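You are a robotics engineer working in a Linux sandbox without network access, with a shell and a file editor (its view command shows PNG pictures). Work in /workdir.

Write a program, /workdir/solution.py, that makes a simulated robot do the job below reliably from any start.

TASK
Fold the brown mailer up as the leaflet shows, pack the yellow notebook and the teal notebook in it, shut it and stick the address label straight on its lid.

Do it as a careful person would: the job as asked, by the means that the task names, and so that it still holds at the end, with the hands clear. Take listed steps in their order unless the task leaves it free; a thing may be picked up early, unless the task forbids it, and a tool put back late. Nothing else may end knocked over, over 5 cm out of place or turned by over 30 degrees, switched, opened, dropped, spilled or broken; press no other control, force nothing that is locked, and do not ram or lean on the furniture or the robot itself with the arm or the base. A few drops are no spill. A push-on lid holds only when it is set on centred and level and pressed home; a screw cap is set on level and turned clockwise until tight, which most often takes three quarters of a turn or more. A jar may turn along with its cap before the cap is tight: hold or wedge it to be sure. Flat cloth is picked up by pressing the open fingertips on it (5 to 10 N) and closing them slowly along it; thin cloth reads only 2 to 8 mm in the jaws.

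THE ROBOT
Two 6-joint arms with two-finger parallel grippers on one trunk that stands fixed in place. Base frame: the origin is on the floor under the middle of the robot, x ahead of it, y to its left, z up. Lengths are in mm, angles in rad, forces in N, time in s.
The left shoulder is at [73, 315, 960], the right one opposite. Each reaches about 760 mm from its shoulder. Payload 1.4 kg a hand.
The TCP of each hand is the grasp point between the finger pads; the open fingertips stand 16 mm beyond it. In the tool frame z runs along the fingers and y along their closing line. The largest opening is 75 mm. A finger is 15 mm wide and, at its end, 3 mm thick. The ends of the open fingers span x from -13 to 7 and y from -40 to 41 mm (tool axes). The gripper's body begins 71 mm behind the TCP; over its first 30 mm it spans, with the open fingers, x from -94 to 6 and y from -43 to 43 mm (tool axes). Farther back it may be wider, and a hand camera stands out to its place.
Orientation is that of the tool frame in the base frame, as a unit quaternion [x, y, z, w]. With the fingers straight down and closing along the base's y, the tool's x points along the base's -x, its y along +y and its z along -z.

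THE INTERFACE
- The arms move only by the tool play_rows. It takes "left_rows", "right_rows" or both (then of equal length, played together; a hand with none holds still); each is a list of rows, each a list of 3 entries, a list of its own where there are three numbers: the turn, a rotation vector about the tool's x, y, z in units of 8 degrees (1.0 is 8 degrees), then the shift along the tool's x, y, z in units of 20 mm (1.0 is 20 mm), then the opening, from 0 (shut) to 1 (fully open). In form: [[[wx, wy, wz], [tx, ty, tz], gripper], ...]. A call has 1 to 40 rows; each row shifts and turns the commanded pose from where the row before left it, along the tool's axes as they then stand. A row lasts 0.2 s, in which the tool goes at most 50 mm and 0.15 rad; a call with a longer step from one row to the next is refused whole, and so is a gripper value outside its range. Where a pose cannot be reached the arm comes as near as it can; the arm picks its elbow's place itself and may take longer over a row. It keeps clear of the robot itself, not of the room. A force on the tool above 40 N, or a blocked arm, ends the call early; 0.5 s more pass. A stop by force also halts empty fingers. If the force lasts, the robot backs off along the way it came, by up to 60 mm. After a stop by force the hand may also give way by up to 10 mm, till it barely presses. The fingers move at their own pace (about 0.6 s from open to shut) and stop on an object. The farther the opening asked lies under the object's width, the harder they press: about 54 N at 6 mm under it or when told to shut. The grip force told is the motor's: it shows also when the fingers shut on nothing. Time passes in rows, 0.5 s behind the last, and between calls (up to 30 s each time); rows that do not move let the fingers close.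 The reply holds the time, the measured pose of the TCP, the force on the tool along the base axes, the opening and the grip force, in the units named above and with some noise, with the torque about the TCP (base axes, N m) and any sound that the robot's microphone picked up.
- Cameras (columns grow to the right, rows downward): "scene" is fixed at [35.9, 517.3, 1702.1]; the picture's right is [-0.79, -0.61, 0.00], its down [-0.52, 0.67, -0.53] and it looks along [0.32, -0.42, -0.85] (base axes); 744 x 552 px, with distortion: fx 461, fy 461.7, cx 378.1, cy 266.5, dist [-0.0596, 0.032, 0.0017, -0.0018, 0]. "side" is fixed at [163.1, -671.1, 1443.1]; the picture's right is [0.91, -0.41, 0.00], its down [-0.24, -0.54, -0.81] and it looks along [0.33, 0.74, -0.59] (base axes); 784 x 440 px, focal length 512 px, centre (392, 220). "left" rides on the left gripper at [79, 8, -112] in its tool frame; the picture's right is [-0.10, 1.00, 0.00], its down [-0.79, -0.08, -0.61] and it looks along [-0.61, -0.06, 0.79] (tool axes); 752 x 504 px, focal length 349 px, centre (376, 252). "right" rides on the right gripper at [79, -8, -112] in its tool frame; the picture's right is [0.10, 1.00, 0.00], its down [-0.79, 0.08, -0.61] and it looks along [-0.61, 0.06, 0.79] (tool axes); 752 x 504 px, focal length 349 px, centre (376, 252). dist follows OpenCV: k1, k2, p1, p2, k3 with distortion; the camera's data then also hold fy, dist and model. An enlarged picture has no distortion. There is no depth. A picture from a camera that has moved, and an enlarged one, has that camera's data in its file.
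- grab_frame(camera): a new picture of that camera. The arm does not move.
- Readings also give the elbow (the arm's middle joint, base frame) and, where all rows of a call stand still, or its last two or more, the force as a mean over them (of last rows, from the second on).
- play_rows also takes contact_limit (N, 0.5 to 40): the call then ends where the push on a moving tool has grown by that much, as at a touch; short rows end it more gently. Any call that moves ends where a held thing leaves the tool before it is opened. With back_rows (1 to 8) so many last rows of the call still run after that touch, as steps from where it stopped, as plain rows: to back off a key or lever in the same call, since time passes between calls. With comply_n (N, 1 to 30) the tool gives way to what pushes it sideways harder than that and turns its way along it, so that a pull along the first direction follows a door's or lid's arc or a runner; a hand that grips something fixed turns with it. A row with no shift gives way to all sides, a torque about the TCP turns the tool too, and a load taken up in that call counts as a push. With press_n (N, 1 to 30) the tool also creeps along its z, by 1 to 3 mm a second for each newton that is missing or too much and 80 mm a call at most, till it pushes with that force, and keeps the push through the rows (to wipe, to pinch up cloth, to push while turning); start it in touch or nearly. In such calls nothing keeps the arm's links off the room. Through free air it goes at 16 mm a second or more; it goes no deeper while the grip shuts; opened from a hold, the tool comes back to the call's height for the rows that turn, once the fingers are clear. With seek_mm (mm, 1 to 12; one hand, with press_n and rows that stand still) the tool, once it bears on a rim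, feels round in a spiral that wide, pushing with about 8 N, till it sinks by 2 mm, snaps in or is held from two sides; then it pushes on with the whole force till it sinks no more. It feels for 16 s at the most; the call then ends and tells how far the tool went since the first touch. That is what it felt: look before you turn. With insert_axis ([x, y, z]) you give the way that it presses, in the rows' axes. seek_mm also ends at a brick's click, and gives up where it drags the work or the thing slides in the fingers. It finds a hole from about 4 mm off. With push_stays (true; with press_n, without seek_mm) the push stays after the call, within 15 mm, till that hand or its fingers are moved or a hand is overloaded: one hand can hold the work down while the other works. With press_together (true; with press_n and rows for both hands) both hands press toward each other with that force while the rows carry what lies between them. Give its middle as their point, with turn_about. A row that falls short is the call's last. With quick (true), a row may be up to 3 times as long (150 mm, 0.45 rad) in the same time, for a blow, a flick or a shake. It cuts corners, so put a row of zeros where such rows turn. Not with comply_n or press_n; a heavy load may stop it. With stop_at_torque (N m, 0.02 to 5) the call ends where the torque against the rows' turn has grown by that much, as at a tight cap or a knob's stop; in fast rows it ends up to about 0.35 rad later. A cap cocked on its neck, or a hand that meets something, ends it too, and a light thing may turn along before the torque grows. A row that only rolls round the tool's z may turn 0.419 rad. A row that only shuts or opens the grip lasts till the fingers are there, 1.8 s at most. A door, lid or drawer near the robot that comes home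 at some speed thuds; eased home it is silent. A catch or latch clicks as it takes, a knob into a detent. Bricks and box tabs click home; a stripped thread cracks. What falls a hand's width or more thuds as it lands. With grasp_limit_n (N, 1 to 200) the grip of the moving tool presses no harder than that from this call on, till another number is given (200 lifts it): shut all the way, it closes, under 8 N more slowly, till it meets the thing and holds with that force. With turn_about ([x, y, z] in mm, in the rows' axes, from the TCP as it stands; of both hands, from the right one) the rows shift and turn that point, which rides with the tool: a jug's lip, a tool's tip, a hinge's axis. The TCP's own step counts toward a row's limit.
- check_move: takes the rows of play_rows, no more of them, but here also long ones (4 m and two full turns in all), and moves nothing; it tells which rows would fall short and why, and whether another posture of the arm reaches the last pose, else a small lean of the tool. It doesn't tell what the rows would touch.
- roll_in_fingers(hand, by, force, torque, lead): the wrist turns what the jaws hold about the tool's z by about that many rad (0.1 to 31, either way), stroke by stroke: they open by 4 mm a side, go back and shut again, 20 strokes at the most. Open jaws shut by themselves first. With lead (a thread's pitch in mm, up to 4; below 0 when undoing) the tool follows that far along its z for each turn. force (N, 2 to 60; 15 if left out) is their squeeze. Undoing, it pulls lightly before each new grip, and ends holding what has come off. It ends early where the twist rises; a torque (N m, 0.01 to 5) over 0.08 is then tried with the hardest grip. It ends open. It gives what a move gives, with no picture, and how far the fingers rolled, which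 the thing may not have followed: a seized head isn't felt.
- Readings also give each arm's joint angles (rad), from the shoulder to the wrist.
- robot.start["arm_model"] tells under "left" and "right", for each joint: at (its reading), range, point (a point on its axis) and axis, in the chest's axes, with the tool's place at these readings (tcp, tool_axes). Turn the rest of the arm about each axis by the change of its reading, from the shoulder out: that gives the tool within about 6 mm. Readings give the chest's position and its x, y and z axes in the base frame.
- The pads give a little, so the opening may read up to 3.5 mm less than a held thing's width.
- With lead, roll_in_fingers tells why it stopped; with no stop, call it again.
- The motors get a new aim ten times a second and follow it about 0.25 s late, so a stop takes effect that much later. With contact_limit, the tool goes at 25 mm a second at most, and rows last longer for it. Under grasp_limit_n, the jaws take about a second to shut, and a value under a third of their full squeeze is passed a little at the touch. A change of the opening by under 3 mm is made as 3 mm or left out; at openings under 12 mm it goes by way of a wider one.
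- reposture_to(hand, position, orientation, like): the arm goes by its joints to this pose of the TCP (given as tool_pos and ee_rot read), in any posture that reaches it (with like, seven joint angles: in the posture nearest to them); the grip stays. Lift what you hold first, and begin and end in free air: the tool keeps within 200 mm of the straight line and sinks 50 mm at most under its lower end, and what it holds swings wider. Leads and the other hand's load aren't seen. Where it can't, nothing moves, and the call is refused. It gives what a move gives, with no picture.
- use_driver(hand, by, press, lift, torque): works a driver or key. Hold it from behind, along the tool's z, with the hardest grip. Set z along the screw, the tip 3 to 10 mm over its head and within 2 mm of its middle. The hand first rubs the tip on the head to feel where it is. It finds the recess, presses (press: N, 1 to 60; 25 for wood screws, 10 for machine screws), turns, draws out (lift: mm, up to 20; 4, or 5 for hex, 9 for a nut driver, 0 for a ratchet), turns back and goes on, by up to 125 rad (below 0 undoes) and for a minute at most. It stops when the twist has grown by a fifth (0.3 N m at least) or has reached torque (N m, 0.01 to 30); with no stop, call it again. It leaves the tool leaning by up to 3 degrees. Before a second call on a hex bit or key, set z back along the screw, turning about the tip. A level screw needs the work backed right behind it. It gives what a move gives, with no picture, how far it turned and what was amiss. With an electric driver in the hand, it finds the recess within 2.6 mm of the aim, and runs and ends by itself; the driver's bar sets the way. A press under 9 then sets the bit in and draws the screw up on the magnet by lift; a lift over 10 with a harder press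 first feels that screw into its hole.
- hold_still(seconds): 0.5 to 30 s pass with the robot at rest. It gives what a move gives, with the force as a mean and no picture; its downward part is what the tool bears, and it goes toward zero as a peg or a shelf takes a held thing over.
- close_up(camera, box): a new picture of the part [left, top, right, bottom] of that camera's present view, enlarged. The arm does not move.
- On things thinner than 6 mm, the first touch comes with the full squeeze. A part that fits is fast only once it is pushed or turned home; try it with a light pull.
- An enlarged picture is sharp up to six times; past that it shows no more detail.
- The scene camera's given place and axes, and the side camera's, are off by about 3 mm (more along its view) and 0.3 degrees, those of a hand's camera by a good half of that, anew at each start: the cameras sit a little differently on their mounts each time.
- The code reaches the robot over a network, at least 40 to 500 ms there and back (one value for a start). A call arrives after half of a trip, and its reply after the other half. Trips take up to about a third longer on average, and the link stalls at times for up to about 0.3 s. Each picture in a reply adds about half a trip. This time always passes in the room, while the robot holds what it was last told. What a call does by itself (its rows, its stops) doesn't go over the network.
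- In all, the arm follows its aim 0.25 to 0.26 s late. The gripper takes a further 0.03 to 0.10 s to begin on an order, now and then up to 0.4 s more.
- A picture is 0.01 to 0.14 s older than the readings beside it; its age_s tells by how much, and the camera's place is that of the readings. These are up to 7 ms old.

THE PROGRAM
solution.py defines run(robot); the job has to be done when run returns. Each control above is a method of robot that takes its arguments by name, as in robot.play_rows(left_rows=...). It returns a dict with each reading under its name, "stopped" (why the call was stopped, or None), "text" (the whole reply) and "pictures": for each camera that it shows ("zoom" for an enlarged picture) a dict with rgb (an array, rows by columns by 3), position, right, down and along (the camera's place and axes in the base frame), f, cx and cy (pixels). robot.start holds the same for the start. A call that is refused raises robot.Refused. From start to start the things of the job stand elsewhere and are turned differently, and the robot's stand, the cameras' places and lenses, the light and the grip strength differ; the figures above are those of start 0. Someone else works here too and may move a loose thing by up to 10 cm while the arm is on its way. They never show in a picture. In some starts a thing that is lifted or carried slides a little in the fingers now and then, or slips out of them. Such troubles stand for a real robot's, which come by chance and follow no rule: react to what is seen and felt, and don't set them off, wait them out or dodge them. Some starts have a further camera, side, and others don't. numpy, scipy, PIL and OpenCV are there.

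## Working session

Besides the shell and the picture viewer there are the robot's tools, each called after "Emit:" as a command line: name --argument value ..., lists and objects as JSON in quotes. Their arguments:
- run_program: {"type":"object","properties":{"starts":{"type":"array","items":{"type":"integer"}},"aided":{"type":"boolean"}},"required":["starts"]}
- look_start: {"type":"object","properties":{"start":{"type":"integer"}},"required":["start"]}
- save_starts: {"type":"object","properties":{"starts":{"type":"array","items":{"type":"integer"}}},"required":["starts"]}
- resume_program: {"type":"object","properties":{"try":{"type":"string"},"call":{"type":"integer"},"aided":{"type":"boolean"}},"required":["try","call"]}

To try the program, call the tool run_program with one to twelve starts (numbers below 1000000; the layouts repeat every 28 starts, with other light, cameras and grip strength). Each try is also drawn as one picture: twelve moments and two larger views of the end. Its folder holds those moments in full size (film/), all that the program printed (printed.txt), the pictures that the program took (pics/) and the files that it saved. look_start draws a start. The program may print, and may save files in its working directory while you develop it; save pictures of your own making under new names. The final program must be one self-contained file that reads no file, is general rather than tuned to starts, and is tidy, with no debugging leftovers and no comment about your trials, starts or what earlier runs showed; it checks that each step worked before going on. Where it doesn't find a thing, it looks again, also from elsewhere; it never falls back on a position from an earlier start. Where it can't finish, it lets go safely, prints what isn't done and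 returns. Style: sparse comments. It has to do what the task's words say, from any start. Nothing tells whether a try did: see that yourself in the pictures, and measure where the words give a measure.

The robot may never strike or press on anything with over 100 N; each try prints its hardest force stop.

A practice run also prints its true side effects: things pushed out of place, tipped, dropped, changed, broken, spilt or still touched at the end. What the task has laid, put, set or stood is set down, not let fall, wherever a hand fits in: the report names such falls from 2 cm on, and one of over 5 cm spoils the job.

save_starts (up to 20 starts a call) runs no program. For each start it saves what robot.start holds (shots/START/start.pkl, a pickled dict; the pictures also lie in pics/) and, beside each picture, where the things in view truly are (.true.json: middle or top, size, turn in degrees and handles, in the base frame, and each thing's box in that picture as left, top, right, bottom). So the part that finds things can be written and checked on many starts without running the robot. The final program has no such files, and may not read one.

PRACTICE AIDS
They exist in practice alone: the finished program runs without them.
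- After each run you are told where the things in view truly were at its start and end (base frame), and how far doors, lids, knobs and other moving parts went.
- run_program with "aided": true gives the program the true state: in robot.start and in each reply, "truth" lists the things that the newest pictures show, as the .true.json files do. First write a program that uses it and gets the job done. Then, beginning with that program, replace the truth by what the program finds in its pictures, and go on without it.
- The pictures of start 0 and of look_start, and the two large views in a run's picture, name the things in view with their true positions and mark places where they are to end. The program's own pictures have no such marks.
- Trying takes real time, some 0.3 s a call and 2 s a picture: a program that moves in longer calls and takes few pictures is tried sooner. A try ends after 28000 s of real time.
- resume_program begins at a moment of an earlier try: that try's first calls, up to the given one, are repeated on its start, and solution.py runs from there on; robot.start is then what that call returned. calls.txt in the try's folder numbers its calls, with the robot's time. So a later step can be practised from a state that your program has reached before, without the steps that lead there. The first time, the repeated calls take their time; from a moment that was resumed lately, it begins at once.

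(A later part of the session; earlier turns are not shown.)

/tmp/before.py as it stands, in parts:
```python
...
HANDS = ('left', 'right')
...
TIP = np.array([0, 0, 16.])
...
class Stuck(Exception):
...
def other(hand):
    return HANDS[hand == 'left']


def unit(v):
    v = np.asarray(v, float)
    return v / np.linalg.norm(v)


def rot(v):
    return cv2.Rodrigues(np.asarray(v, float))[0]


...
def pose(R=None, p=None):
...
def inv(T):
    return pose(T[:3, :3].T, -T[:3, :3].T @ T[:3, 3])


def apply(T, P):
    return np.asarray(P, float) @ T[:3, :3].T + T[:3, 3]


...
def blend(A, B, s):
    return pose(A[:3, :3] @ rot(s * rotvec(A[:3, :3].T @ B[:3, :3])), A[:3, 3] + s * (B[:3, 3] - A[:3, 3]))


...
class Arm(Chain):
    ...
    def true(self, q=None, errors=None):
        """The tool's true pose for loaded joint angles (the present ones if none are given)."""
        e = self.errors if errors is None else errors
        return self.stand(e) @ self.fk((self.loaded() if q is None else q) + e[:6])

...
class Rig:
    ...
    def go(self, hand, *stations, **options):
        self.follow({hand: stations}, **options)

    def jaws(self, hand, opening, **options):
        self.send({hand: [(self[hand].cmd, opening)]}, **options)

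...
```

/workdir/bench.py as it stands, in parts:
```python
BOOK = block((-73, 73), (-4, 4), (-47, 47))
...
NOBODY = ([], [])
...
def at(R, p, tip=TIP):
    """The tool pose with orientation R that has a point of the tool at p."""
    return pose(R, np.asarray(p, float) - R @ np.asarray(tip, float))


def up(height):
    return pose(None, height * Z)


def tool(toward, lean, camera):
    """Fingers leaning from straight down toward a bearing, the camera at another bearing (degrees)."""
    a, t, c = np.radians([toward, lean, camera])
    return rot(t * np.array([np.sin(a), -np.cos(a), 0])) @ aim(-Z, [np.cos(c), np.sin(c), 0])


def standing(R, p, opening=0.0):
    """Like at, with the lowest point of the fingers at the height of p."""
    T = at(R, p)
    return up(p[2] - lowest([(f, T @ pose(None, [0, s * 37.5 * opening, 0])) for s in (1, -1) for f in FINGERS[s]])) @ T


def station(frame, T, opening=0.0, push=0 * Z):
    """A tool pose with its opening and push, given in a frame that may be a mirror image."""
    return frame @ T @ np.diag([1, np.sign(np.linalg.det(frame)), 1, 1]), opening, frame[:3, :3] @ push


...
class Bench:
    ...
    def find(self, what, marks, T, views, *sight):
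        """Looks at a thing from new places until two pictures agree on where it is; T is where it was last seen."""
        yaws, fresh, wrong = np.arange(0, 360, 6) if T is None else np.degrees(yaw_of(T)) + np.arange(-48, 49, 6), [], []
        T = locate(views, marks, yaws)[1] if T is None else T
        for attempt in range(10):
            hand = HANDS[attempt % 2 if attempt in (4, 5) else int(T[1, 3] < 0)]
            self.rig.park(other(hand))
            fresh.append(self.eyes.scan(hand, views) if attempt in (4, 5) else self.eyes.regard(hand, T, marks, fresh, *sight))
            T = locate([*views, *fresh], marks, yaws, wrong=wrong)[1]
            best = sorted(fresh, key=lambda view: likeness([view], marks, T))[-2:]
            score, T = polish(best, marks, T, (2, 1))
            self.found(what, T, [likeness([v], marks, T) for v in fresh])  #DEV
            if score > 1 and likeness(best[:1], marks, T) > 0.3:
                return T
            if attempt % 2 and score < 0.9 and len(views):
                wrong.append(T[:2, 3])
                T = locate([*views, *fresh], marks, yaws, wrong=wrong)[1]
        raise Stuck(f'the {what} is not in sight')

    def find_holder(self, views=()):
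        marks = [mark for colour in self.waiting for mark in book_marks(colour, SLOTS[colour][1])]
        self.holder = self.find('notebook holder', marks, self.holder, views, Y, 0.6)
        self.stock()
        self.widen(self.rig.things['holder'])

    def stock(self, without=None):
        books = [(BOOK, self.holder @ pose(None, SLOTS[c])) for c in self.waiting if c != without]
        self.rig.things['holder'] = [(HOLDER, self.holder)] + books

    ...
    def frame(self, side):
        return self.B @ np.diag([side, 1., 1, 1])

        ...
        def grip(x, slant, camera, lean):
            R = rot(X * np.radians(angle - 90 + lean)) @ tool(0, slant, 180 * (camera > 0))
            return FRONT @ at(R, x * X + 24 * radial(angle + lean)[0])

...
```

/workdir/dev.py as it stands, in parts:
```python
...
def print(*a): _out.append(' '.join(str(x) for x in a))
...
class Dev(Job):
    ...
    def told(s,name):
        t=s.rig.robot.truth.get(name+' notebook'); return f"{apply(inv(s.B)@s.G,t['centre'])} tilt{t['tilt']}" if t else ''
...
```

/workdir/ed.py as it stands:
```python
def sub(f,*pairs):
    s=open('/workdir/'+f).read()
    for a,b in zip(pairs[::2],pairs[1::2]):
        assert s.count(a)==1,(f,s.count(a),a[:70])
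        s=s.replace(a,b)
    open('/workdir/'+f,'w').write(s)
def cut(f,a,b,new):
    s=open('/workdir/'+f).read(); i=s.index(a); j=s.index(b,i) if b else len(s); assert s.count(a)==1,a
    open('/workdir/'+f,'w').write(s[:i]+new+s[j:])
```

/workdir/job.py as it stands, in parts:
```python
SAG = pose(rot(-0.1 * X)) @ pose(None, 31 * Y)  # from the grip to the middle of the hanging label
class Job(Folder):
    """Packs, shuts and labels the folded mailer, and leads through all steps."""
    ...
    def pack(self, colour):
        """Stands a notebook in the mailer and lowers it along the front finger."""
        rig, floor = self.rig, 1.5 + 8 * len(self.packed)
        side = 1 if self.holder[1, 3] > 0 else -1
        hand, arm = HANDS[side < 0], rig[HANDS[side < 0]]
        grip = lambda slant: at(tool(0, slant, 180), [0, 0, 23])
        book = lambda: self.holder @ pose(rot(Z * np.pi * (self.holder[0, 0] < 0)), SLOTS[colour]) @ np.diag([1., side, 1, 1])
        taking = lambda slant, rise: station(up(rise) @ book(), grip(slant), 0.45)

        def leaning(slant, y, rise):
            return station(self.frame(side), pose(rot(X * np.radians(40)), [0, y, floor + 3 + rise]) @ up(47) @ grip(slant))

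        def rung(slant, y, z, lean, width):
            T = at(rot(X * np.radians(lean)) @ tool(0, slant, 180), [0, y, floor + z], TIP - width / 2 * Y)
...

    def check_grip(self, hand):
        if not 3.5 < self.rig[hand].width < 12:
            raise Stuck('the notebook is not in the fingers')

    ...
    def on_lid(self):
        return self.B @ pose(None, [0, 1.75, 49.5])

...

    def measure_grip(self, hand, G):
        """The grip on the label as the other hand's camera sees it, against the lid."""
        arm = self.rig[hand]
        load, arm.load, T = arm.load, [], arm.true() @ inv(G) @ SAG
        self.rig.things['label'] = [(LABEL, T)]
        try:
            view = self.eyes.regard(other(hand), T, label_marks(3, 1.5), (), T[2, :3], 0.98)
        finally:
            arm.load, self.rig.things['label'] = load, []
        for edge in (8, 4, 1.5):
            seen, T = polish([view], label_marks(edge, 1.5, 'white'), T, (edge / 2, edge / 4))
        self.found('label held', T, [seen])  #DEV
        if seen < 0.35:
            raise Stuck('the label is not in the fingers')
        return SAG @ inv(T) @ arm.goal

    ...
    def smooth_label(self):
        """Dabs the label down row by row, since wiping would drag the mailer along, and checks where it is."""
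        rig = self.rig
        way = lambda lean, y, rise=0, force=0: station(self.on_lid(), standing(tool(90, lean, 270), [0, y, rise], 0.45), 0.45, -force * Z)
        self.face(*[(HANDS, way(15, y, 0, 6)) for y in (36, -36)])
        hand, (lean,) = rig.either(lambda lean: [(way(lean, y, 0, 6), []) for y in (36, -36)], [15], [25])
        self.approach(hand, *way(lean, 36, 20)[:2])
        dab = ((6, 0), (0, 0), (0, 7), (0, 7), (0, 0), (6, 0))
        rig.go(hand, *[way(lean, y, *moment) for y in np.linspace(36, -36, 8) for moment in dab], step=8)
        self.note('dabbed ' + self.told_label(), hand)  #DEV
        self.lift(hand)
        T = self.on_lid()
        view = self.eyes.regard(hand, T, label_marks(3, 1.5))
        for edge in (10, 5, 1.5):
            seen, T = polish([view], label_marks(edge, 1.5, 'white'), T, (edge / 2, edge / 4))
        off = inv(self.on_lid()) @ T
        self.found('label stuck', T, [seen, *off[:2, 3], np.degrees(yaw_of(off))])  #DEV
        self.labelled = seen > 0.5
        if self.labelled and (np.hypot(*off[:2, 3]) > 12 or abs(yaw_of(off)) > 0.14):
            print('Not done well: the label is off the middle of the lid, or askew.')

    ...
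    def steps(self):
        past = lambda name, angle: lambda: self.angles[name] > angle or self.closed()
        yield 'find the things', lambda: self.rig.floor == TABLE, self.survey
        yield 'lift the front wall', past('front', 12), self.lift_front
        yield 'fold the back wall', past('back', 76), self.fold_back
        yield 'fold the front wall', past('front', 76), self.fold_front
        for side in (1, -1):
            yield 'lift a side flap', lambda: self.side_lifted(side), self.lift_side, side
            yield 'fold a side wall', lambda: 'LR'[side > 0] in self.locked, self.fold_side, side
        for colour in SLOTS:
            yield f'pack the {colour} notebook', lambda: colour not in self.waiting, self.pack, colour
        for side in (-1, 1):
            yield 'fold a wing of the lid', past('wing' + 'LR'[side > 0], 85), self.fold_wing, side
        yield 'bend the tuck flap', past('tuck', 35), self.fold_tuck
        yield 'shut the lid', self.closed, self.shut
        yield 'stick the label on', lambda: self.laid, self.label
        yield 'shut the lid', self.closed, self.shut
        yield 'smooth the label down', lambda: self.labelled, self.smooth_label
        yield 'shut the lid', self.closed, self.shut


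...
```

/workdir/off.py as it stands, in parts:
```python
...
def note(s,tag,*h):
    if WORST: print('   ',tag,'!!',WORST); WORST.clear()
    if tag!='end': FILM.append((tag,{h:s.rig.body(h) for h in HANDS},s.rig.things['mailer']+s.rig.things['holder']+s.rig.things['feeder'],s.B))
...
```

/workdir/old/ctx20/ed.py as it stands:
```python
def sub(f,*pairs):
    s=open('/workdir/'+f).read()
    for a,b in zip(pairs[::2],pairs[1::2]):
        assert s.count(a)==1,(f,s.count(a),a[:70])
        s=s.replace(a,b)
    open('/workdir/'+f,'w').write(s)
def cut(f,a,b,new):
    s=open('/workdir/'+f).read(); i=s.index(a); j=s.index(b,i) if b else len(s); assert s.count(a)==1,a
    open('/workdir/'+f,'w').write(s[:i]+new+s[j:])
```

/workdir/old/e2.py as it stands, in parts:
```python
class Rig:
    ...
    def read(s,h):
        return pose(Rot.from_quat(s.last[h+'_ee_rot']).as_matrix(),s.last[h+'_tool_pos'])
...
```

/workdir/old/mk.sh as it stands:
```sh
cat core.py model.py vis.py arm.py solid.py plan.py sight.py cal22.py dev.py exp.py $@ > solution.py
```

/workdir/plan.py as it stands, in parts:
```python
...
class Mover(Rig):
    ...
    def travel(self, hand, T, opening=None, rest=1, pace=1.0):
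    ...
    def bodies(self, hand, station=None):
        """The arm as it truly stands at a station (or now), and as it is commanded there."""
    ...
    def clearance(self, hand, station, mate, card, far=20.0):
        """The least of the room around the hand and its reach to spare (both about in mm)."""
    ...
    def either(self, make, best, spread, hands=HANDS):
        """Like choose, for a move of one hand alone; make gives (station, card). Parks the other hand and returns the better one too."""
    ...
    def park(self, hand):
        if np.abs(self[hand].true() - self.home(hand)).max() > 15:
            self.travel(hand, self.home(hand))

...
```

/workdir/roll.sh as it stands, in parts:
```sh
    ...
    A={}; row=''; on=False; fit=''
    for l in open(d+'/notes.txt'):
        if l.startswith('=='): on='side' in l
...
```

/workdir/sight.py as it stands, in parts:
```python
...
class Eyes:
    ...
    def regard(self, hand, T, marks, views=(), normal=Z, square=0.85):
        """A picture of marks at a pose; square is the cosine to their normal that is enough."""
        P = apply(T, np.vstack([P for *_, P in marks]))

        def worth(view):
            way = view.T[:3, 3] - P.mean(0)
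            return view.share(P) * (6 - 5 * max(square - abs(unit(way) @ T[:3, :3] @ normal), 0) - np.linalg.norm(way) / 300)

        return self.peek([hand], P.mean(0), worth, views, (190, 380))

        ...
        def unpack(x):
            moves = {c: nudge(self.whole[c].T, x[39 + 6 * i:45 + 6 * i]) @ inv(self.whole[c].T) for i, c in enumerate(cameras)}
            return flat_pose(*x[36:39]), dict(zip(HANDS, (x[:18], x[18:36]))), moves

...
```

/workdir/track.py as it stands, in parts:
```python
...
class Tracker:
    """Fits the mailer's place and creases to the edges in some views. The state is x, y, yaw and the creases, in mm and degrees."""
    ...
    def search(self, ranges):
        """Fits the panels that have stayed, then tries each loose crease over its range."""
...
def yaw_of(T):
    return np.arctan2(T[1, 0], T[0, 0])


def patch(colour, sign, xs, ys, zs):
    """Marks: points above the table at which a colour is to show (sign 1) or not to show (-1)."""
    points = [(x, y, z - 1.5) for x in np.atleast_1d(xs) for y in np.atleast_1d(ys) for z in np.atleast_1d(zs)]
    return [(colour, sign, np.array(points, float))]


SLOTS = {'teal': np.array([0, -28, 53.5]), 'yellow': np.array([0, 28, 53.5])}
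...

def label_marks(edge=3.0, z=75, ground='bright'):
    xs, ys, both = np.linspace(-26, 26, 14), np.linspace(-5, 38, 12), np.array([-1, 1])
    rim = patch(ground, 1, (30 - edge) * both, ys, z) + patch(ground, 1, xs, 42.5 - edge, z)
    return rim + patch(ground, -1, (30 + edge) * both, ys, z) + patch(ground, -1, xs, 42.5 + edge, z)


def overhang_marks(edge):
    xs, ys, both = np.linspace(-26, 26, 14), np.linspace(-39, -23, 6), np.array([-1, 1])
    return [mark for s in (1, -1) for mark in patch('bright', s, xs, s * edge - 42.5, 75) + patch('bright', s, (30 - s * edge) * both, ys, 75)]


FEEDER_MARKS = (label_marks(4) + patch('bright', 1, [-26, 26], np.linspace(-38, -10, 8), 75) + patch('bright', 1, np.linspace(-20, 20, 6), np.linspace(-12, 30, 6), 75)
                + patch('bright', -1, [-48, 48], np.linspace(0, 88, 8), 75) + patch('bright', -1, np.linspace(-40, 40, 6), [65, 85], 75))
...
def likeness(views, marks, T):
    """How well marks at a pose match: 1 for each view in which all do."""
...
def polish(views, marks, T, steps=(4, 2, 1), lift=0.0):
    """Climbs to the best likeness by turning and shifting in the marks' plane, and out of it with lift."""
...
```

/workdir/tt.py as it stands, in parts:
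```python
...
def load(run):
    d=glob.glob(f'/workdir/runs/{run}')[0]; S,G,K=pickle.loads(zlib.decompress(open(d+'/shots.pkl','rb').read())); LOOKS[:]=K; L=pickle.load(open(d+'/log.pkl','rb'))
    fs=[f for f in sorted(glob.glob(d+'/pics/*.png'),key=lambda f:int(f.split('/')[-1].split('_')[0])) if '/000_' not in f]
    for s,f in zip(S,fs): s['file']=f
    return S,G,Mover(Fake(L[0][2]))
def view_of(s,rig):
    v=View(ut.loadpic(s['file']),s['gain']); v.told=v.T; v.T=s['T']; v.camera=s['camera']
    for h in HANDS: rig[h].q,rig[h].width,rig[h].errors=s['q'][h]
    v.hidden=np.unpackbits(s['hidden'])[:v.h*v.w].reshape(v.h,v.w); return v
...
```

View /tmp/m1.png

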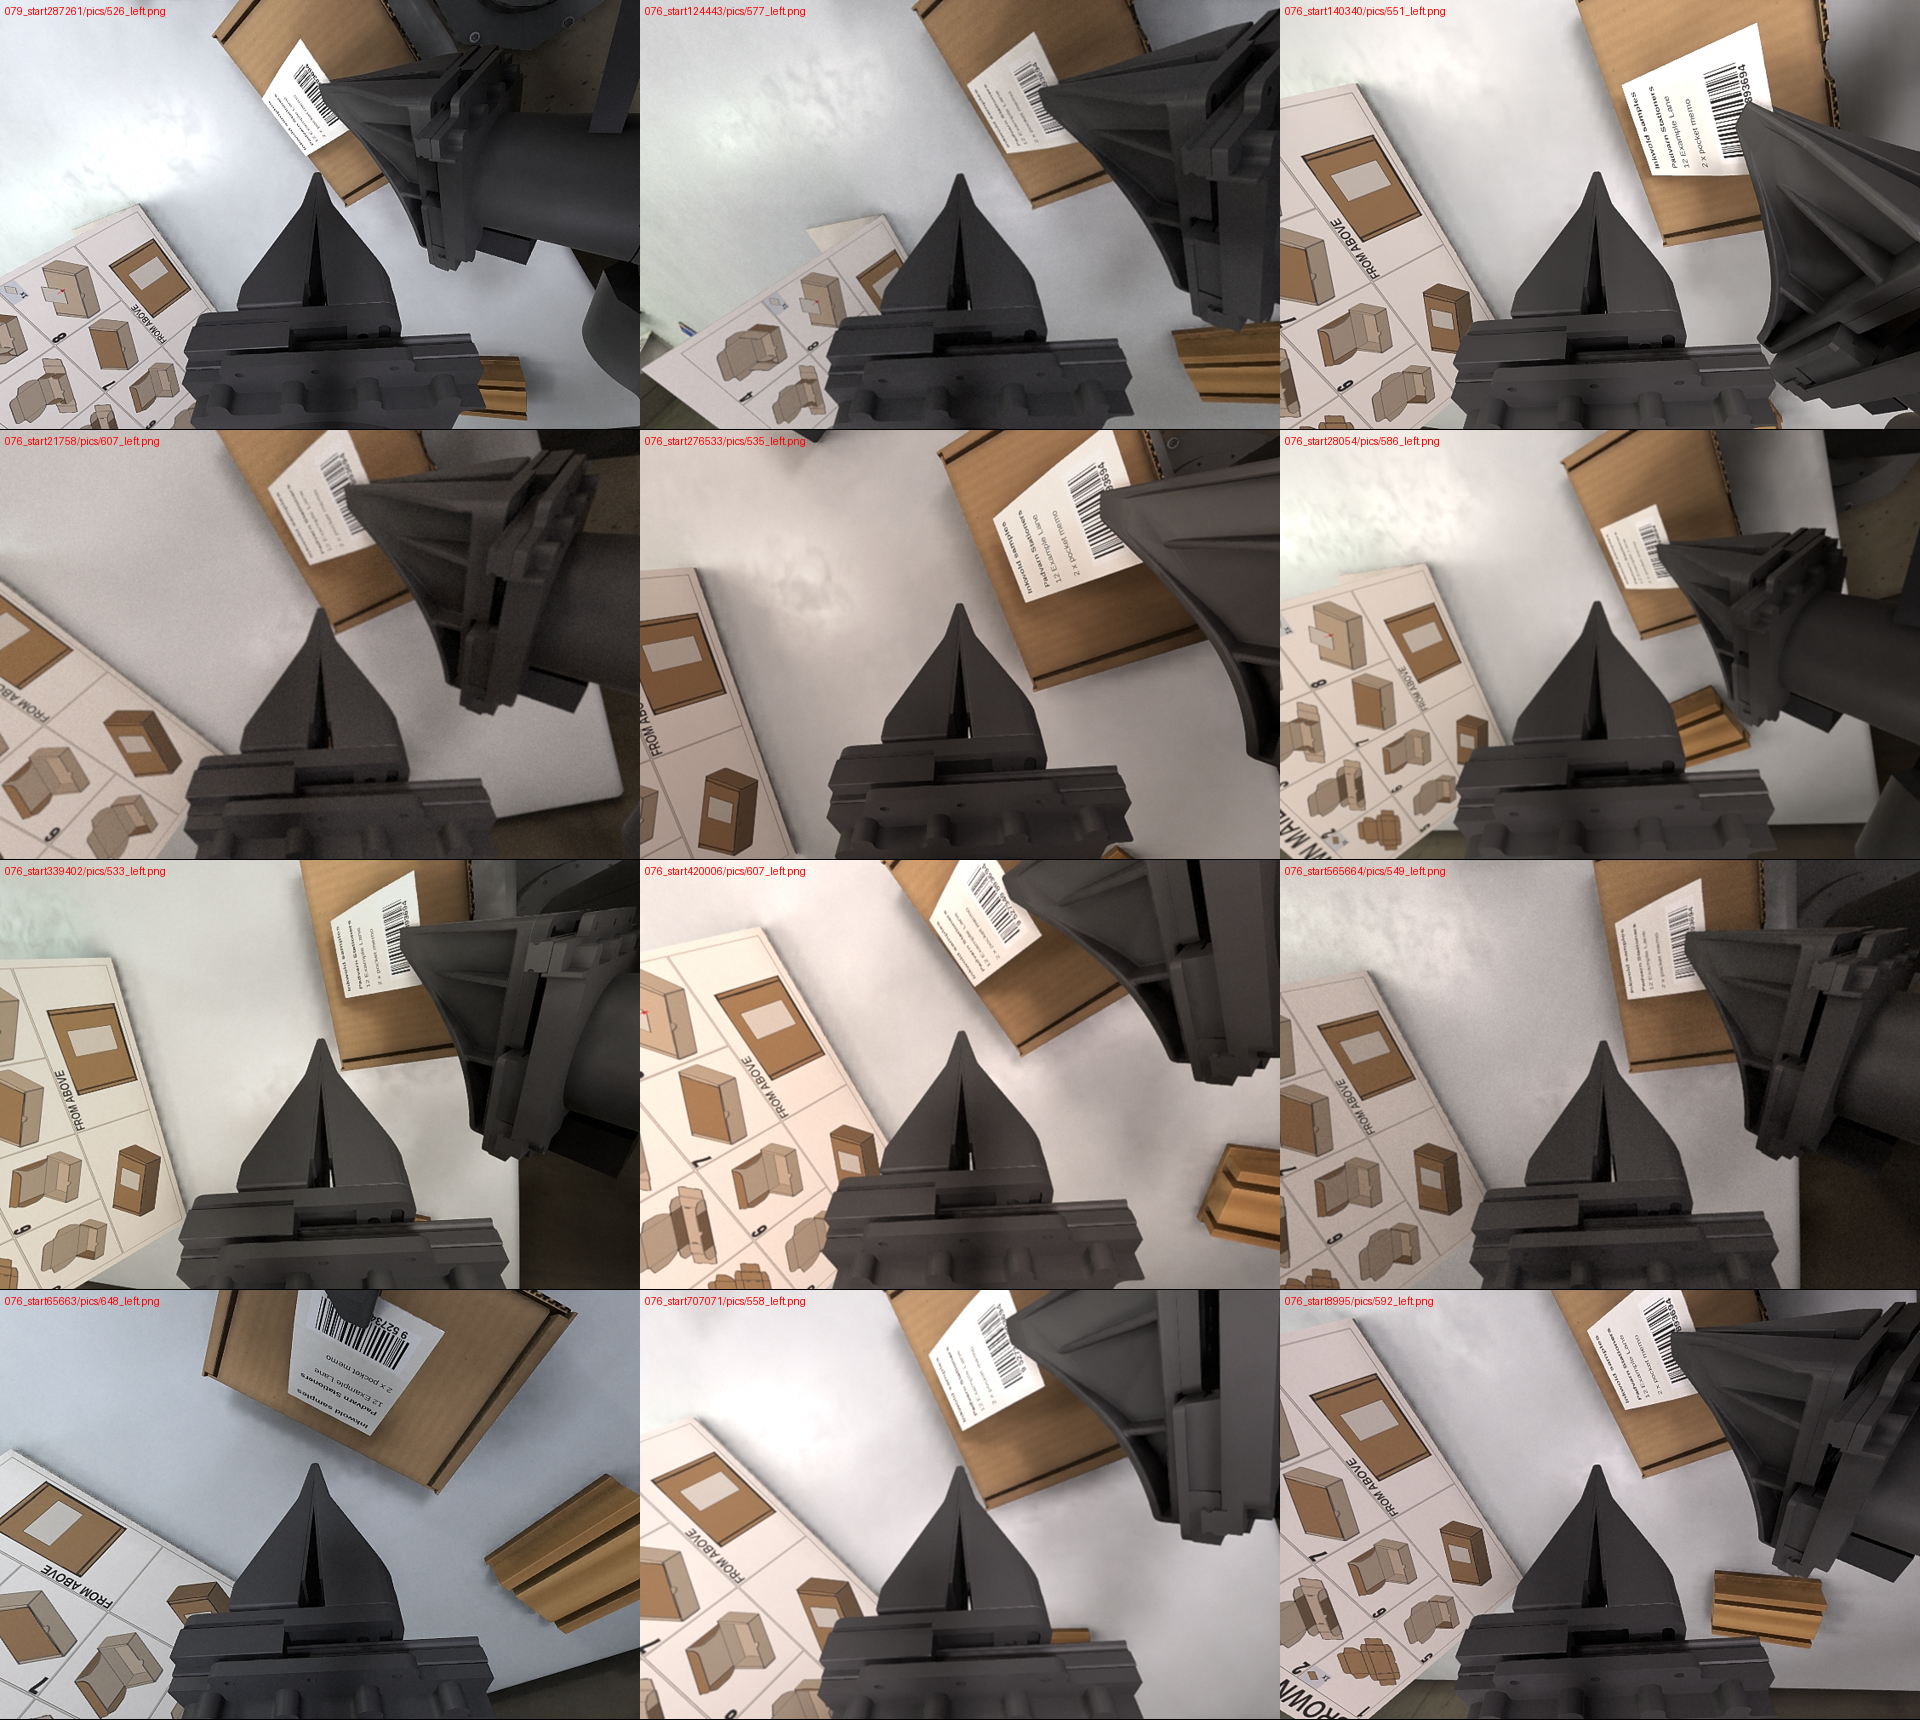

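```bash
cd /workdir && cat > /tmp/e1.py <<'E'
import sys; sys.path.insert(0,'/workdir')
from ed import *
sub('track.py','''def overhang_marks(edge):''','''def rim_marks(colour, a, b, width):
    """Marks in bands inside and outside the rim of a rectangle with the half sides a and b."""
    xs, ys, offsets = np.linspace(4 - a, a - 4, 14), np.linspace(4 - b, b - 4, 14), np.arange(1, width, 2)
    both = lambda sides: np.r_[sides, -sides]
    return [mark for s in (1, -1) for mark in patch(colour, s, both(a - s * offsets), ys, 1.5) + patch(colour, s, xs, both(b - s * offsets), 1.5)]


def overhang_marks(edge):''')
sub('track.py','''def label_marks(edge=3.0, z=75, ground='bright'):
    xs, ys, both = np.linspace(-26, 26, 14), np.linspace(-5, 38, 12), np.array([-1, 1])
    rim = patch(ground, 1, (30 - edge) * both, ys, z) + patch(ground, 1, xs, 42.5 - edge, z)
    return rim + patch(ground, -1, (30 + edge) * both, ys, z) + patch(ground, -1, xs, 42.5 + edge, z)
''','''def label_marks(edge):
    xs, ys, both = np.linspace(-26, 26, 14), np.linspace(-5, 38, 12), np.array([-1, 1])
    return [mark for s in (1, -1) for mark in patch('bright', s, (30 - s * edge) * both, ys, 75) + patch('bright', s, xs, 42.5 - s * edge, 75)]
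''')
sub('track.py','''FEEDER_MARKS = (''','''LABEL_MARKS = rim_marks('white', 30, 42.5, 10)
FEEDER_MARKS = (''')
sub('sight.py','''        P = apply(T, np.vstack([P for *_, P in marks]))

        def worth(view):''','''        P = apply(T, np.vstack([P for *_, P in marks]))
        P = np.r_[P, P + 0.3 * (P - P.mean(0))]

        def worth(view):''')
sub('bench.py','''            if score > 1 and likeness''','''            if score > (1.45 if attempt < 3 else 1) and likeness''')
s=open('job.py').read()
a=s.index("        grip = lambda slant: at(tool(0, slant, 180), [0, 0, 23])"); b=s.index("    def check_grip(self, hand):")
s=s[:a]+'''        grip = lambda slant, x=0: at(tool(0, slant, 180), [x, 0, 23])
        book = lambda: self.holder @ pose(rot(Z * np.pi * (self.holder[0, 0] < 0)), SLOTS[colour])

        def taking(rise, slant):
            return station(book() @ np.diag([1., side, 1, 1]), pose(None, [-max(rise - 30, 0) * slant / 100, 0, rise]) @ grip(slant), 0.45)

        def leaning(y, rise, *hold):
            return station(self.frame(side), pose(rot(X * np.radians(40)), [0, y, floor + 3 + rise]) @ up(47) @ grip(*hold))

        def rung(y, z, lean, width, slant, x=0):
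            T = at(rot(X * np.radians(lean)) @ tool(0, slant, 180), [x, y, floor + z], TIP - width / 2 * Y)
            return station(self.frame(side), T, width / 75)

        self.face(([hand], leaning(45, 60, 20)), ([hand], rung(*self.RUNGS[4], 20)), shun=[rig.bodies(hand, taking(0, 25))[0][:16]])
        self.find_holder()
        self.stock(colour)
        card = self.card('floor')
        lowering = lambda *hold: [(leaning(45, 60, *hold), card)] + [(rung(*r, *hold), []) for r in self.RUNGS[2:6]]
        _, (slant,) = rig.either(lambda slant: [(taking(rise, slant), card) for rise in (105, 0)] + lowering(slant), [20], [32], [hand])
        self.stock()
        rig.travel(hand, *taking(50, slant)[:2])
        rig.go(hand, taking(0, slant), rest=2)
        rig.jaws(hand, 0, grasp_limit_n=40)
        self.note('gripped ' + self.told(colour), hand)  #DEV
        self.stock(colour)
        self.source = taking(0, slant)[0]
        arm.load = [(BOOK, inv(self.source) @ book())]
        self.check_grip(hand)
        rig.go(hand, taking(30, slant)[0], taking(105, slant)[0], step=15)
        self.check_grip(hand)
        rig.travel(hand, leaning(45, 60, slant)[0], 0)
        self.note('above ' + self.told(colour), hand)  #DEV
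        self.check_grip(hand)
        hold = self.measure_hold(hand, colour)
        if min(rig.clearance(hand, s, NOBODY, near) for s, near in lowering(*hold)) < -5:
            raise Stuck('the notebook has shifted too far in the fingers')
        rig.go(hand, leaning(45, 60, *hold), leaning(50, 6, *hold), leaning(56, 0, *hold), rest=2)
        arm.load = []
        for r in self.RUNGS:
            rig.go(hand, rung(*r, *hold), step=8, grasp_limit_n=200)
            self.note(f'rung {r[0]} ' + self.told(colour), hand)  #DEV
        self.waiting.remove(colour)

    def regard_load(self, hand, T, marks, views=()):
        """A picture of what a hand holds, taken from above by the other one."""
        arm = self.rig[hand]
        load, arm.load = arm.load, []
        self.rig.things['load'] = [(solid, arm.true() @ P) for solid, P in load]
        try:
            return self.eyes.regard(other(hand), T, marks, views, T[2, :3], 0.98)
        finally:
            arm.load, self.rig.things['load'] = load, []

    def measure_hold(self, hand, colour):
        """The fingers' slant and their place along the notebook that they hold."""
        arm, marks, views, face = self.rig[hand], rim_marks(colour, 73, 47, 30), [], pose(rot(X * np.pi / 2))
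        T = arm.true() @ arm.load[0][1] @ face
        for _ in range(3):
            views.append(self.regard_load(hand, T, marks, views))
            seen, found = polish(views[-1:], marks, T, (8, 4, 2, 1))
            self.found('held ' + colour, found, [seen, *(inv(T) @ found)[:2, 3], np.degrees(yaw_of(inv(T) @ found))])  #DEV
            if seen > 0.5:
                T = found
                break
        self.rig.park(other(hand))
        self.check_grip(hand)
        G = face @ inv(T) @ arm.true()
        return np.degrees(np.arctan2(G[0, 2], -G[2, 2])), apply(G, TIP)[0]

    def bed(self, colour):
        """Checks that a notebook lies in the mailer, and pushes it in if an end rests on a side wall."""
        rig, ys = self.rig, np.linspace(-5, 30, 5)
        inside = patch(colour, 1, np.linspace(-40, 40, 7), ys, 10 + 8 * len(self.packed))
        walls = {side: patch(colour, 1, side * np.array([92, 94]), ys, 50) for side in (1, -1)}
        view = self.eyes.regard(HANDS[int(self.holder[1, 3] < 0)], self.B, inside + walls[1] + walls[-1], (), Z, 1)
        on_wall, side = max((likeness([view], marks, self.B), side) for side, marks in walls.items())
        print('packed', colour, likeness([view], inside, self.B), on_wall, self.told(colour))  #DEV
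        if on_wall > 0:
            way = lambda x, z, *turn: station(self.frame(side), standing(tool(90, *turn), [x, 8, z]))
            places = ((135, 85), (135, 54), (80, 54), (80, 85))
            hand, turn = rig.either(lambda *turn: [(way(*place, *turn), self.card('floor')) for place in places], [25, 270], [20, 180])
            rig.travel(hand, way(*places[0], *turn)[0], 0, rest=2)
            rig.go(hand, *[way(*place, *turn) for place in places[1:]], step=5)
            self.note('swept ' + self.told(colour), hand)  #DEV
        elif likeness([view], inside, self.B) < 0.4:
            raise Stuck(f'the {colour} notebook does not show in the mailer')
        else:
            self.packed.append(colour)

'''+s[b:]
a=s.index("    def measure_grip(self, hand, G):"); b=s.index("        self.found('label held'")
s=s[:a]+'''    def measure_grip(self, hand, G):
        """The grip on the label, from the parts of its rim that show against the lid."""
        arm, lid = self.rig[hand], inv(self.on_lid())
        T = arm.true() @ inv(G) @ SAG
        view = self.regard_load(hand, T, LABEL_MARKS)
        eye = apply(lid, view.T[:3, 3])

        def backed(P):
            rays = apply(lid @ T, P) - eye
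            return np.all(np.abs(eye - rays * eye[2] / rays[:, 2:]) < [92, 58, 1], axis=1)

        marks = [(colour, sign, P[(sign > 0) | backed(P)]) for colour, sign, P in LABEL_MARKS]
        seen, T = polish([view], [mark for mark in marks if len(mark[2])], T, (4, 2, 1, 0.5))
'''+s[b:]
open('job.py','w').write(s)
sub('job.py','''        T = self.on_lid()
        view = self.eyes.regard(hand, T, label_marks(3, 1.5))
        for edge in (10, 5, 1.5):
            seen, T = polish([view], label_marks(edge, 1.5, 'white'), T, (edge / 2, edge / 4))
''','''        seen, T = polish([self.eyes.regard(hand, self.on_lid(), LABEL_MARKS)], LABEL_MARKS, self.on_lid(), (8, 4, 2, 1))
''')
sub('job.py','''self.pack, colour
''','''self.pack, colour
            yield f'lay the {colour} notebook flat', lambda: colour in self.packed, self.bed, colour
''')
E
python /tmp/e1.py && grep -n "def card" -A8 fold.py && grep -n "label_marks" *.py | grep -v "^solution" | cut -c1-150; cat st.py mk.py
```

```text
53:    def card(self, *skip, **angles):
54-        """The card to keep clear of; the upright lid may be pushed back a little."""
55-        return card_solids(self.B, {**self.angles, 'back': min(self.angles['back'], 78), **angles}, skip)
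56-
57-    def seen_from(self, side):
58-        swap = str.maketrans('LR', 'RL') if side < 0 else {}
59-        return {name.translate(swap): angle for name, angle in self.angles.items()}
60-
61-    def edge(self, frame, panel, point):
job.py:281:            seen, self.feeder = polish([view], label_marks(edge) + overhang_marks(edge), self.feeder, (edge / 2, edge / 4), 0.5)
track.py:241:def label_marks(edge):
track.py:259:FEEDER_MARKS = (label_marks(4) + patch('bright', 1, [-26, 26], np.linspace(-38, -10, 8), 75) + patch('bright', 1, np.linspace(-20, 20, 6)
Dev.HELP=False
"""mk.py steps.py [run# [start] ck#]  -> solution.py"""
import sys,glob,base64
SRC='core model vis arm solid plan track sight bench fold job'.split()
def source(steps,ck=None):
    st=base64.b64encode(open(ck,'rb').read()).decode() if ck else ''
    return ''.join(open(f'/workdir/{f}.py').read() for f in SRC+['dev'])+open(steps).read()+f'\nSTATE={st!r}\n'
def find(args):
    if not args: return None
    run=f'runs/{int(args[0]):03d}_'+(f'start{args[1]}' if len(args)>2 else '*')
    return glob.glob(f'{run}/ck_{args[-1]}_*.pkl')[0]
if __name__=='__main__':
    ck=find(sys.argv[2:]); open('solution.py','w').write(source(sys.argv[1],ck))
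    if ck: print('try',ck.split('/')[1],'call',ck[:-4].split('_')[-1])
```

```bash
cd /workdir && cat > /tmp/lt.py <<'E'
import sys,os; sys.path.insert(0,'/workdir'); os.chdir('/workdir')
from tt import *
ims=[]
def old_marks(edge):
    xs, ys, both = np.linspace(-26, 26, 14), np.linspace(-5, 38, 12), np.array([-1, 1])
    return [m for s in (1,-1) for m in patch('white', s, (30 - s*edge) * both, ys, 1.5) + patch('white', s, xs, 42.5 - s*edge, 1.5)]
for d in sorted(glob.glob('runs/076_start*')):
    txt=open(d+'/notes.txt').read()
    ns=[int(x) for x in re.findall(r'found label held #(\d+)',txt)]
    if not ns: continue
    S,G,rig=load(d[5:])
    s=[s for s in S if s['n']==ns[-1]][0]; v=view_of(s,rig); k=[k for k in LOOKS if k['n']<ns[-1]][-1]
    job=Job.__new__(Job); job.B=Tracker.unpack(k['state'])[0]; job.rig=rig
    hand=other(s['camera']); A=rig[hand].true(); n=A[:3,1]*np.sign(A[2,1]); x=unit(np.cross(job.B[:3,1],n))
    T0=pose(np.c_[x,np.cross(n,x),n],A[:3,3]); g=inv(T0)@A; rig[hand].goal=A
    job.regard_load=lambda *a:v; out=[]
    job.found=lambda w,T,seen:out.append((T,seen[0]))
    line=d[14:].ljust(7)
    for dx,dy,dr in ((0,0,0),(0,7,0),(0,-7,0),(5,0,.06)):
        gg=inv(pose(rot(Z*dr),[dx,dy,0]))@g
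        job.measure_grip(hand,gg); T,seen=out[-1]; D=inv(T0@SAG)@T
        To=A@inv(gg)@SAG
        for e in (8,4,1.5): so,To=polish([v],old_marks(e),To,(e/2,e/4))
        Do=inv(T0@SAG)@To
        line+=f" | {seen:.2f} {D[0,3]:5.1f} {D[1,3]:5.1f} {np.degrees(yaw_of(D)):4.1f} (old {Do[1,3]:5.1f})"
    print(line)
    m=re.search(r'found label stuck #(\d+).*',txt)
    if m:
        s=[s for s in S if s['n']==int(m[1])][0]; v2=view_of(s,rig); k=[k for k in LOOKS if k['n']<int(m[1])][-1]; job.B=Tracker.unpack(k['state'])[0]
        seen,T=polish([v2],LABEL_MARKS,job.on_lid(),(8,4,2,1)); D=inv(job.on_lid())@T
        print('      stuck new',round(seen,2),D[:2,3],round(np.degrees(yaw_of(D)),1),'old',m[0][m[0].rindex('] ',0,m[0].index(' err'))-28:][:70])
E
python /tmp/lt.py
```

```text
124443  | 0.62   3.0  22.0 -0.0 (old  -3.9) | 0.63   4.5  21.0 -0.6 (old  22.1) | 0.61   4.0  23.0 -1.7 (old  -2.5) | 0.62   3.0  21.9 -0.6 (old  -3.6)
      stuck new 0.84 [ 4. -6.] 0.0 old tuck #546 [406.2   0.2 811. ] -89.6 [0.97, 3.74, -5.53, 0.14] err [-0.
140340  | 0.74  11.5  15.0 -1.1 (old  -2.0) | 0.72  12.0  13.5 -0.6 (old  14.2) | 0.81  11.5  16.0 -0.6 (old  -2.5) | 0.72  11.0  15.4 -2.3 (old  -5.2)
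      stuck new 0.61 [ 2. -4.] -0.0 old l stuck #524 [391. -78. 811.] -90.6 [0.98, 2.25, -4.0, 0.43] err [-0.6
21758   | 0.64  11.0  15.8 -2.9 (old   4.7) | 0.65  11.0  14.8 -2.3 (old  14.8) | 0.63  10.5  16.5 -3.4 (old  -8.4) | 0.64  10.9  15.4 -2.9 (old   5.3)
      stuck new 0.81 [ 2. -4.] 1.1 old tuck #575 [396.5 -89.6 811. ] -90.0 [0.97, 1.88, -4.0, 0.43] err [1.3 
276533  | 0.37   4.0  -0.5 -1.1 (old  19.7) | 0.81   4.0  19.0 -0.6 (old  18.8) | 0.38   4.0  -5.0 -0.6 (old  -9.8) | 0.37   4.2  -4.2 -4.6 (old  19.7)
      stuck new 0.95 [ 3. -5.] -1.1 old tuck #507 [390.  -48.6 811. ] -91.8 [0.98, 3.0, -5.13, -1.15] err [1.8
28054   | 0.61   3.0  28.0  0.0 (old  -1.2) | 0.62   3.0  26.0 -0.6 (old  26.1) | 0.60   3.0  29.5 -0.6 (old  -0.0) | 0.60   3.0  27.9 -0.0 (old  -1.3)
      stuck new 0.8 [  1. -11.] -1.1 old tuck #557 [392.7 -16.5 811. ] -91.5 [0.98, 1.04, -11.41, -1.15] err [1
339402  | 0.71   8.0  19.0 -0.0 (old  -8.5) | 0.71   7.5  18.0 -0.0 (old  18.3) | 0.72   8.0  20.5 -0.0 (old  20.3) | 0.70   6.2  19.2 -0.0 (old  -8.1)
      stuck new 0.79 [ 1. -4.] 1.1 old tuck #503 [403.2   7.8 811. ] -88.1 [0.99, 0.87, -4.38, 0.43] err [0. 
420006  | 0.53   6.6  32.4 -3.4 (old  34.2) | 0.54   6.5  31.8 -3.4 (old  33.0) | 0.54   6.2  33.0 -2.9 (old  24.7) | 0.53   7.7  31.2 -4.6 (old  34.2)
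      stuck new 0.74 [ 1. -6.] 0.0 old tuck #577 [389.5  26.2 811. ] -88.3 [0.99, 0.75, -5.75, 0.43] err [0.6
565664  | 0.71   7.5  17.5 -0.0 (old  -9.0) | 0.72   7.5  16.5 -0.0 (old  17.2) | 0.71   8.0  18.0 -0.0 (old  -7.8) | 0.70   6.2  17.7 -1.7 (old  -8.7)
      stuck new 0.74 [0. 0.] -0.0 old tuck #521 [405.1 -12.1 811. ] -89.5 [0.99, 0.37, -0.12, 0.0] err [ 0.1Traceback (most recent call last):
  File "/tmp/lt.py", line 21, in <module>
    job.measure_grip(hand,gg); T,seen=out[-1]; D=inv(T0@SAG)@T
    ~~~~~~~~~~~~~~~~^^^^^^^^^
  File "<string>", line 2374, in measure_grip
off.Stuck: the label is not in the fingers
```

```bash
cd /workdir && sed -i 's/,n\],A\[:3,3\])/,n],apply(A,TIP))/' /tmp/lt.py && python /tmp/lt.py 2>&1 | cut -c1-190
```

```text
124443  | 0.65   1.0   3.0 -1.1 (old   4.4) | 0.65   1.5   3.0 -0.6 (old   3.3) | 0.64   1.0   4.5 -1.1 (old   6.0) | 0.65   1.4   3.0 -0.6 (old   4.7)
      stuck new 0.84 [ 4. -6.] 0.0 old tuck #546 [406.2   0.2 811. ] -89.6 [0.97, 3.74, -5.53, 0.14] err [-0.
140340  | 0.73   1.0   1.0 -1.1 (old   1.5) | 0.74   1.0  -0.0  0.0 (old   0.4) | 0.72   1.5   2.5 -0.6 (old   2.2) | 0.73   1.2   0.7 -0.0 (old   1.3)
      stuck new 0.61 [ 2. -4.] -0.0 old l stuck #524 [391. -78. 811.] -90.6 [0.98, 2.25, -4.0, 0.43] err [-0.6
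21758   | 0.66   4.4  -1.5 -2.3 (old  -1.0) | 0.67   4.3  -3.0 -2.9 (old  -2.1) | 0.65   4.9  -0.0 -2.3 (old   0.0) | 0.66   4.6  -1.6 -2.9 (old  -1.1)
      stuck new 0.81 [ 2. -4.] 1.1 old tuck #575 [396.5 -89.6 811. ] -90.0 [0.97, 1.88, -4.0, 0.43] err [1.3 
276533  | 0.73  -0.0   3.5 -1.7 (old   3.0) | 0.74  -0.0   2.0 -1.7 (old   2.5) | 0.80  -1.5   4.0 -0.0 (old   3.6) | 0.75  -1.3   3.2 -0.0 (old   3.3)
      stuck new 0.95 [ 3. -5.] -1.1 old tuck #507 [390.  -48.6 811. ] -91.8 [0.98, 3.0, -5.13, -1.15] err [1.8
28054   | 0.62  -0.5   9.0 -0.6 (old   8.8) | 0.64  -0.0   6.5 -0.6 (old   7.7) | 0.62  -1.0  10.5 -0.6 (old  10.2) | 0.62  -0.3   8.7 -0.6 (old   9.0)
      stuck new 0.8 [  1. -11.] -1.1 old tuck #557 [392.7 -16.5 811. ] -91.5 [0.98, 1.04, -11.41, -1.15] err [1
339402  | 0.73   4.0   0.5 -0.6 (old   1.3) | 0.75   3.5  -0.5 -0.0 (old   0.3) | 0.72   4.0   2.5 -0.0 (old   2.4) | 0.73   3.6   0.4 -0.0 (old   1.4)
      stuck new 0.79 [ 1. -4.] 1.1 old tuck #503 [403.2   7.8 811. ] -88.1 [0.99, 0.87, -4.38, 0.43] err [0. 
420006  | 0.54   3.2  14.3 -4.6 (old   5.7) | 0.59   1.9  14.1 -3.4 (old  14.9) | 0.54   2.4  15.9 -3.4 (old   6.5) | 0.55   2.5  14.9 -2.9 (old  16.1)
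      stuck new 0.74 [ 1. -6.] 0.0 old tuck #577 [389.5  26.2 811. ] -88.3 [0.99, 0.75, -5.75, 0.43] err [0.6
565664  | 0.72   3.5   0.0 -0.0 (old   0.5) | 0.74   3.0  -1.5 -0.6 (old  -0.8) | 0.72   3.5   1.0 -0.0 (old   1.2) | 0.72   3.2   0.4 -0.0 (old   0.5)
      stuck new 0.74 [0. 0.] -0.0 old tuck #521 [405.1 -12.1 811. ] -89.5 [0.99, 0.37, -0.12, 0.0] err [ 0.1
65663   | 0.68  -1.0   0.0 -0.0 (old  -0.6) | 0.70  -1.0  -1.5 -1.1 (old  -1.6) | 0.67  -1.0   0.5 -0.0 (old   0.8) | 0.69  -0.8  -0.3 -0.6 (old  -0.1)
      stuck new 0.85 [-2. -5.] -0.0 old tuck #616 [393.8  -6.3 811. ] -70.4 [0.96, -1.49, -5.45, 0.72] err [ 1
707071  | 0.71  -1.5  10.0 -1.1 (old  10.0) | 0.72  -2.0   9.0 -1.1 (old   8.9) | 0.71  -1.5  11.5 -1.1 (old  10.9) | 0.72  -1.3  10.2 -2.3 (old  10.2)
      stuck new 0.92 [-0. -8.] -1.1 old tuck #531 [399.4 -12.5 811. ] -91.7 [0.95, -0.38, -7.75, -0.43] err [ 
8995    | 0.66   4.0  -2.5 -0.6 (old  -2.2) | 0.66   4.5  -3.5  0.0 (old  -3.8) | 0.66   4.0  -1.5 -1.1 (old  -1.2) | 0.67   4.1  -2.6 -0.6 (old  -2.4)
      stuck new 0.69 [-1. -3.] -0.0 old tuck #560 [403.7 -13.3 811. ] -90.1 [1.0, -0.75, -3.25, -0.0] err [-1.
```

```bash
cd /workdir && cat > /tmp/e2.py <<'E'
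import sys; sys.path.insert(0,'/workdir')
from ed import *
s=open('job.py').read()
a=s.index("    def measure_grip(self, hand, G):"); b=s.index("        self.found('label held'")
s=s[:a]+'''    def measure_grip(self, hand, G):
        """The grip on the label, from the parts of its rim that show against the lid. It may hang bent, so each end is fitted alone."""
        arm, lid = self.rig[hand], inv(self.on_lid())
        T = arm.true() @ inv(G) @ SAG
        view = self.regard_load(hand, T, LABEL_MARKS)
        eye = apply(lid, view.T[:3, 3])

        def shown(end):
            for colour, sign, P in LABEL_MARKS:
                rays = apply(lid @ T, P) - eye
                backed = np.all(np.abs(eye - rays * eye[2] / rays[:, 2:]) < [92, 58, 1], axis=1)
                keep = (backed | (sign > 0)) & (end * P[:, 1] > -24)
                yield from [(colour, sign, P[keep])] * keep.any()

        scores, fits = zip(*[polish([view], list(shown(end)), T, (4, 2, 1, 0.5)) for end in (1, -1)])
        seen, T = max(scores), blend(*fits, 0.5)
'''+s[b:]
s=s.replace("                yield from [(colour, sign, P[keep])] * keep.any()\n","                if keep.any():\n                    yield colour, sign, P[keep]\n")
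s=s.replace("self.labelled = seen > 0.5","self.labelled = seen > 0.45")
open('job.py','w').write(s)
E
python /tmp/e2.py; sed -i 's/job.measure_grip(hand,gg); T,seen=out\[-1\]/PO.clear(); job.measure_grip(hand,gg); T,seen=out[-1]/; s/^ims=\[\]/PO=[]\nimport off\ndef spy(*a):\n    r=polish(*a); PO.append(r); return r\noff.polish=spy/; s/(old {Do\[1,3\]:5.1f})/(far {(inv(T0@SAG)@PO[0][1])[1,3]:4.1f} near {(inv(T0@SAG)@PO[1][1])[1,3]:4.1f})/' /tmp/lt.py; python /tmp/lt.py 2>&1 | grep -v stuck | cut -c1-200
```

```text
124443  | 0.81   1.5   0.5 -0.0 (far  3.5 near -2.5) | 0.83   1.5  -0.0 -0.3 (far  3.0 near -3.0) | 0.80   1.5   1.8  0.3 (far  5.0 near -1.4) | 0.81   1.1   0.3  0.8 (far  3.3 near -2.7)
140340  | 0.94   1.0  -0.5 -0.6 (far  1.5 near -2.5) | 0.96   1.0   9.4 -0.6 (far  0.4 near 18.5) | 0.93   1.7   0.0 -0.9 (far  2.0 near -1.9) | 0.93   0.7  -0.4 -0.3 (far  1.3 near -2.2)
21758   | 0.89   3.4  -3.5 -2.9 (far -1.0 near -6.0) | 0.90   4.3   7.0 -2.0 (far -2.1 near 16.0) | 0.88   3.0  -2.9 -2.0 (far  0.1 near -6.0) | 0.89   3.7  -3.6 -3.5 (far -1.1 near -6.1)
276533  | 0.92   0.2   1.5 -1.1 (far  3.0 near -0.0) | 0.93  -1.0   8.2 -0.0 (far  2.5 near 14.0) | 0.92   0.2  10.5 -1.4 (far  4.0 near 17.0) | 0.93  -0.4   1.5 -0.9 (far  3.2 near -0.3)
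28054   | 0.82   0.0   3.5  1.7 (far  9.0 near -2.0) | 0.83   0.0   2.5  1.4 (far  7.5 near -2.5) | 0.81   0.3   4.3  2.0 (far 10.0 near -1.5) | 0.82  -0.0   3.2  1.4 (far  8.7 near -2.2)
339402  | 0.91   3.7  -1.3  0.3 (far  1.5 near -4.0) | 0.93   3.2   8.7  0.6 (far  0.5 near 17.0) | 0.91   3.5  -0.2 -0.3 (far  2.5 near -3.0) | 0.92   3.5  -1.3 -0.0 (far  1.4 near -4.0)
420006  | 0.61   3.6  15.3 -2.9 (far 15.0 near 15.6) | 0.69   3.0  14.0 -2.6 (far 13.5 near 14.6) | 0.60   2.6  16.0 -2.9 (far 15.9 near 16.1) | 0.62   2.5  15.2 -2.9 (far 15.0 near 15.4)
565664  | 0.90   2.7  -1.7 -0.0 (far  0.5 near -4.0) | 0.91   2.5   7.7  0.3 (far -0.5 near 16.0) | 0.89   2.7  -1.0 -0.0 (far  1.5 near -3.5) | 0.90   2.8  -1.8 -0.0 (far  0.4 near -4.0)
65663   | 0.86  -0.8  -2.2 -0.3 (far -0.5 near -4.0) | 0.88  -0.3   6.0 -1.1 (far -1.5 near 13.5) | 0.85  -1.2  -1.2 -0.0 (far  1.1 near -3.4) | 0.86  -0.9  -2.3 -0.6 (far -0.3 near -4.3)
707071  | 0.88   0.1  10.0 -2.3 (far 10.0 near 10.0) | 0.89  -1.0  10.0 -0.6 (far  9.0 near 11.0) | 0.87   0.1   8.8 -2.6 (far 11.0 near  6.6) | 0.89  -1.4  10.2 -1.7 (far 10.2 near 10.2)
8995    | 0.92   4.3  -3.2 -1.7 (far -2.5 near -4.0) | 0.92   4.5   6.7  0.6 (far -3.5 near 17.0) | 0.91   4.2  -2.2 -1.7 (far -1.0 near -3.5) | 0.91   3.7  -2.8 -3.5 (far -2.6 near -3.1)
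```

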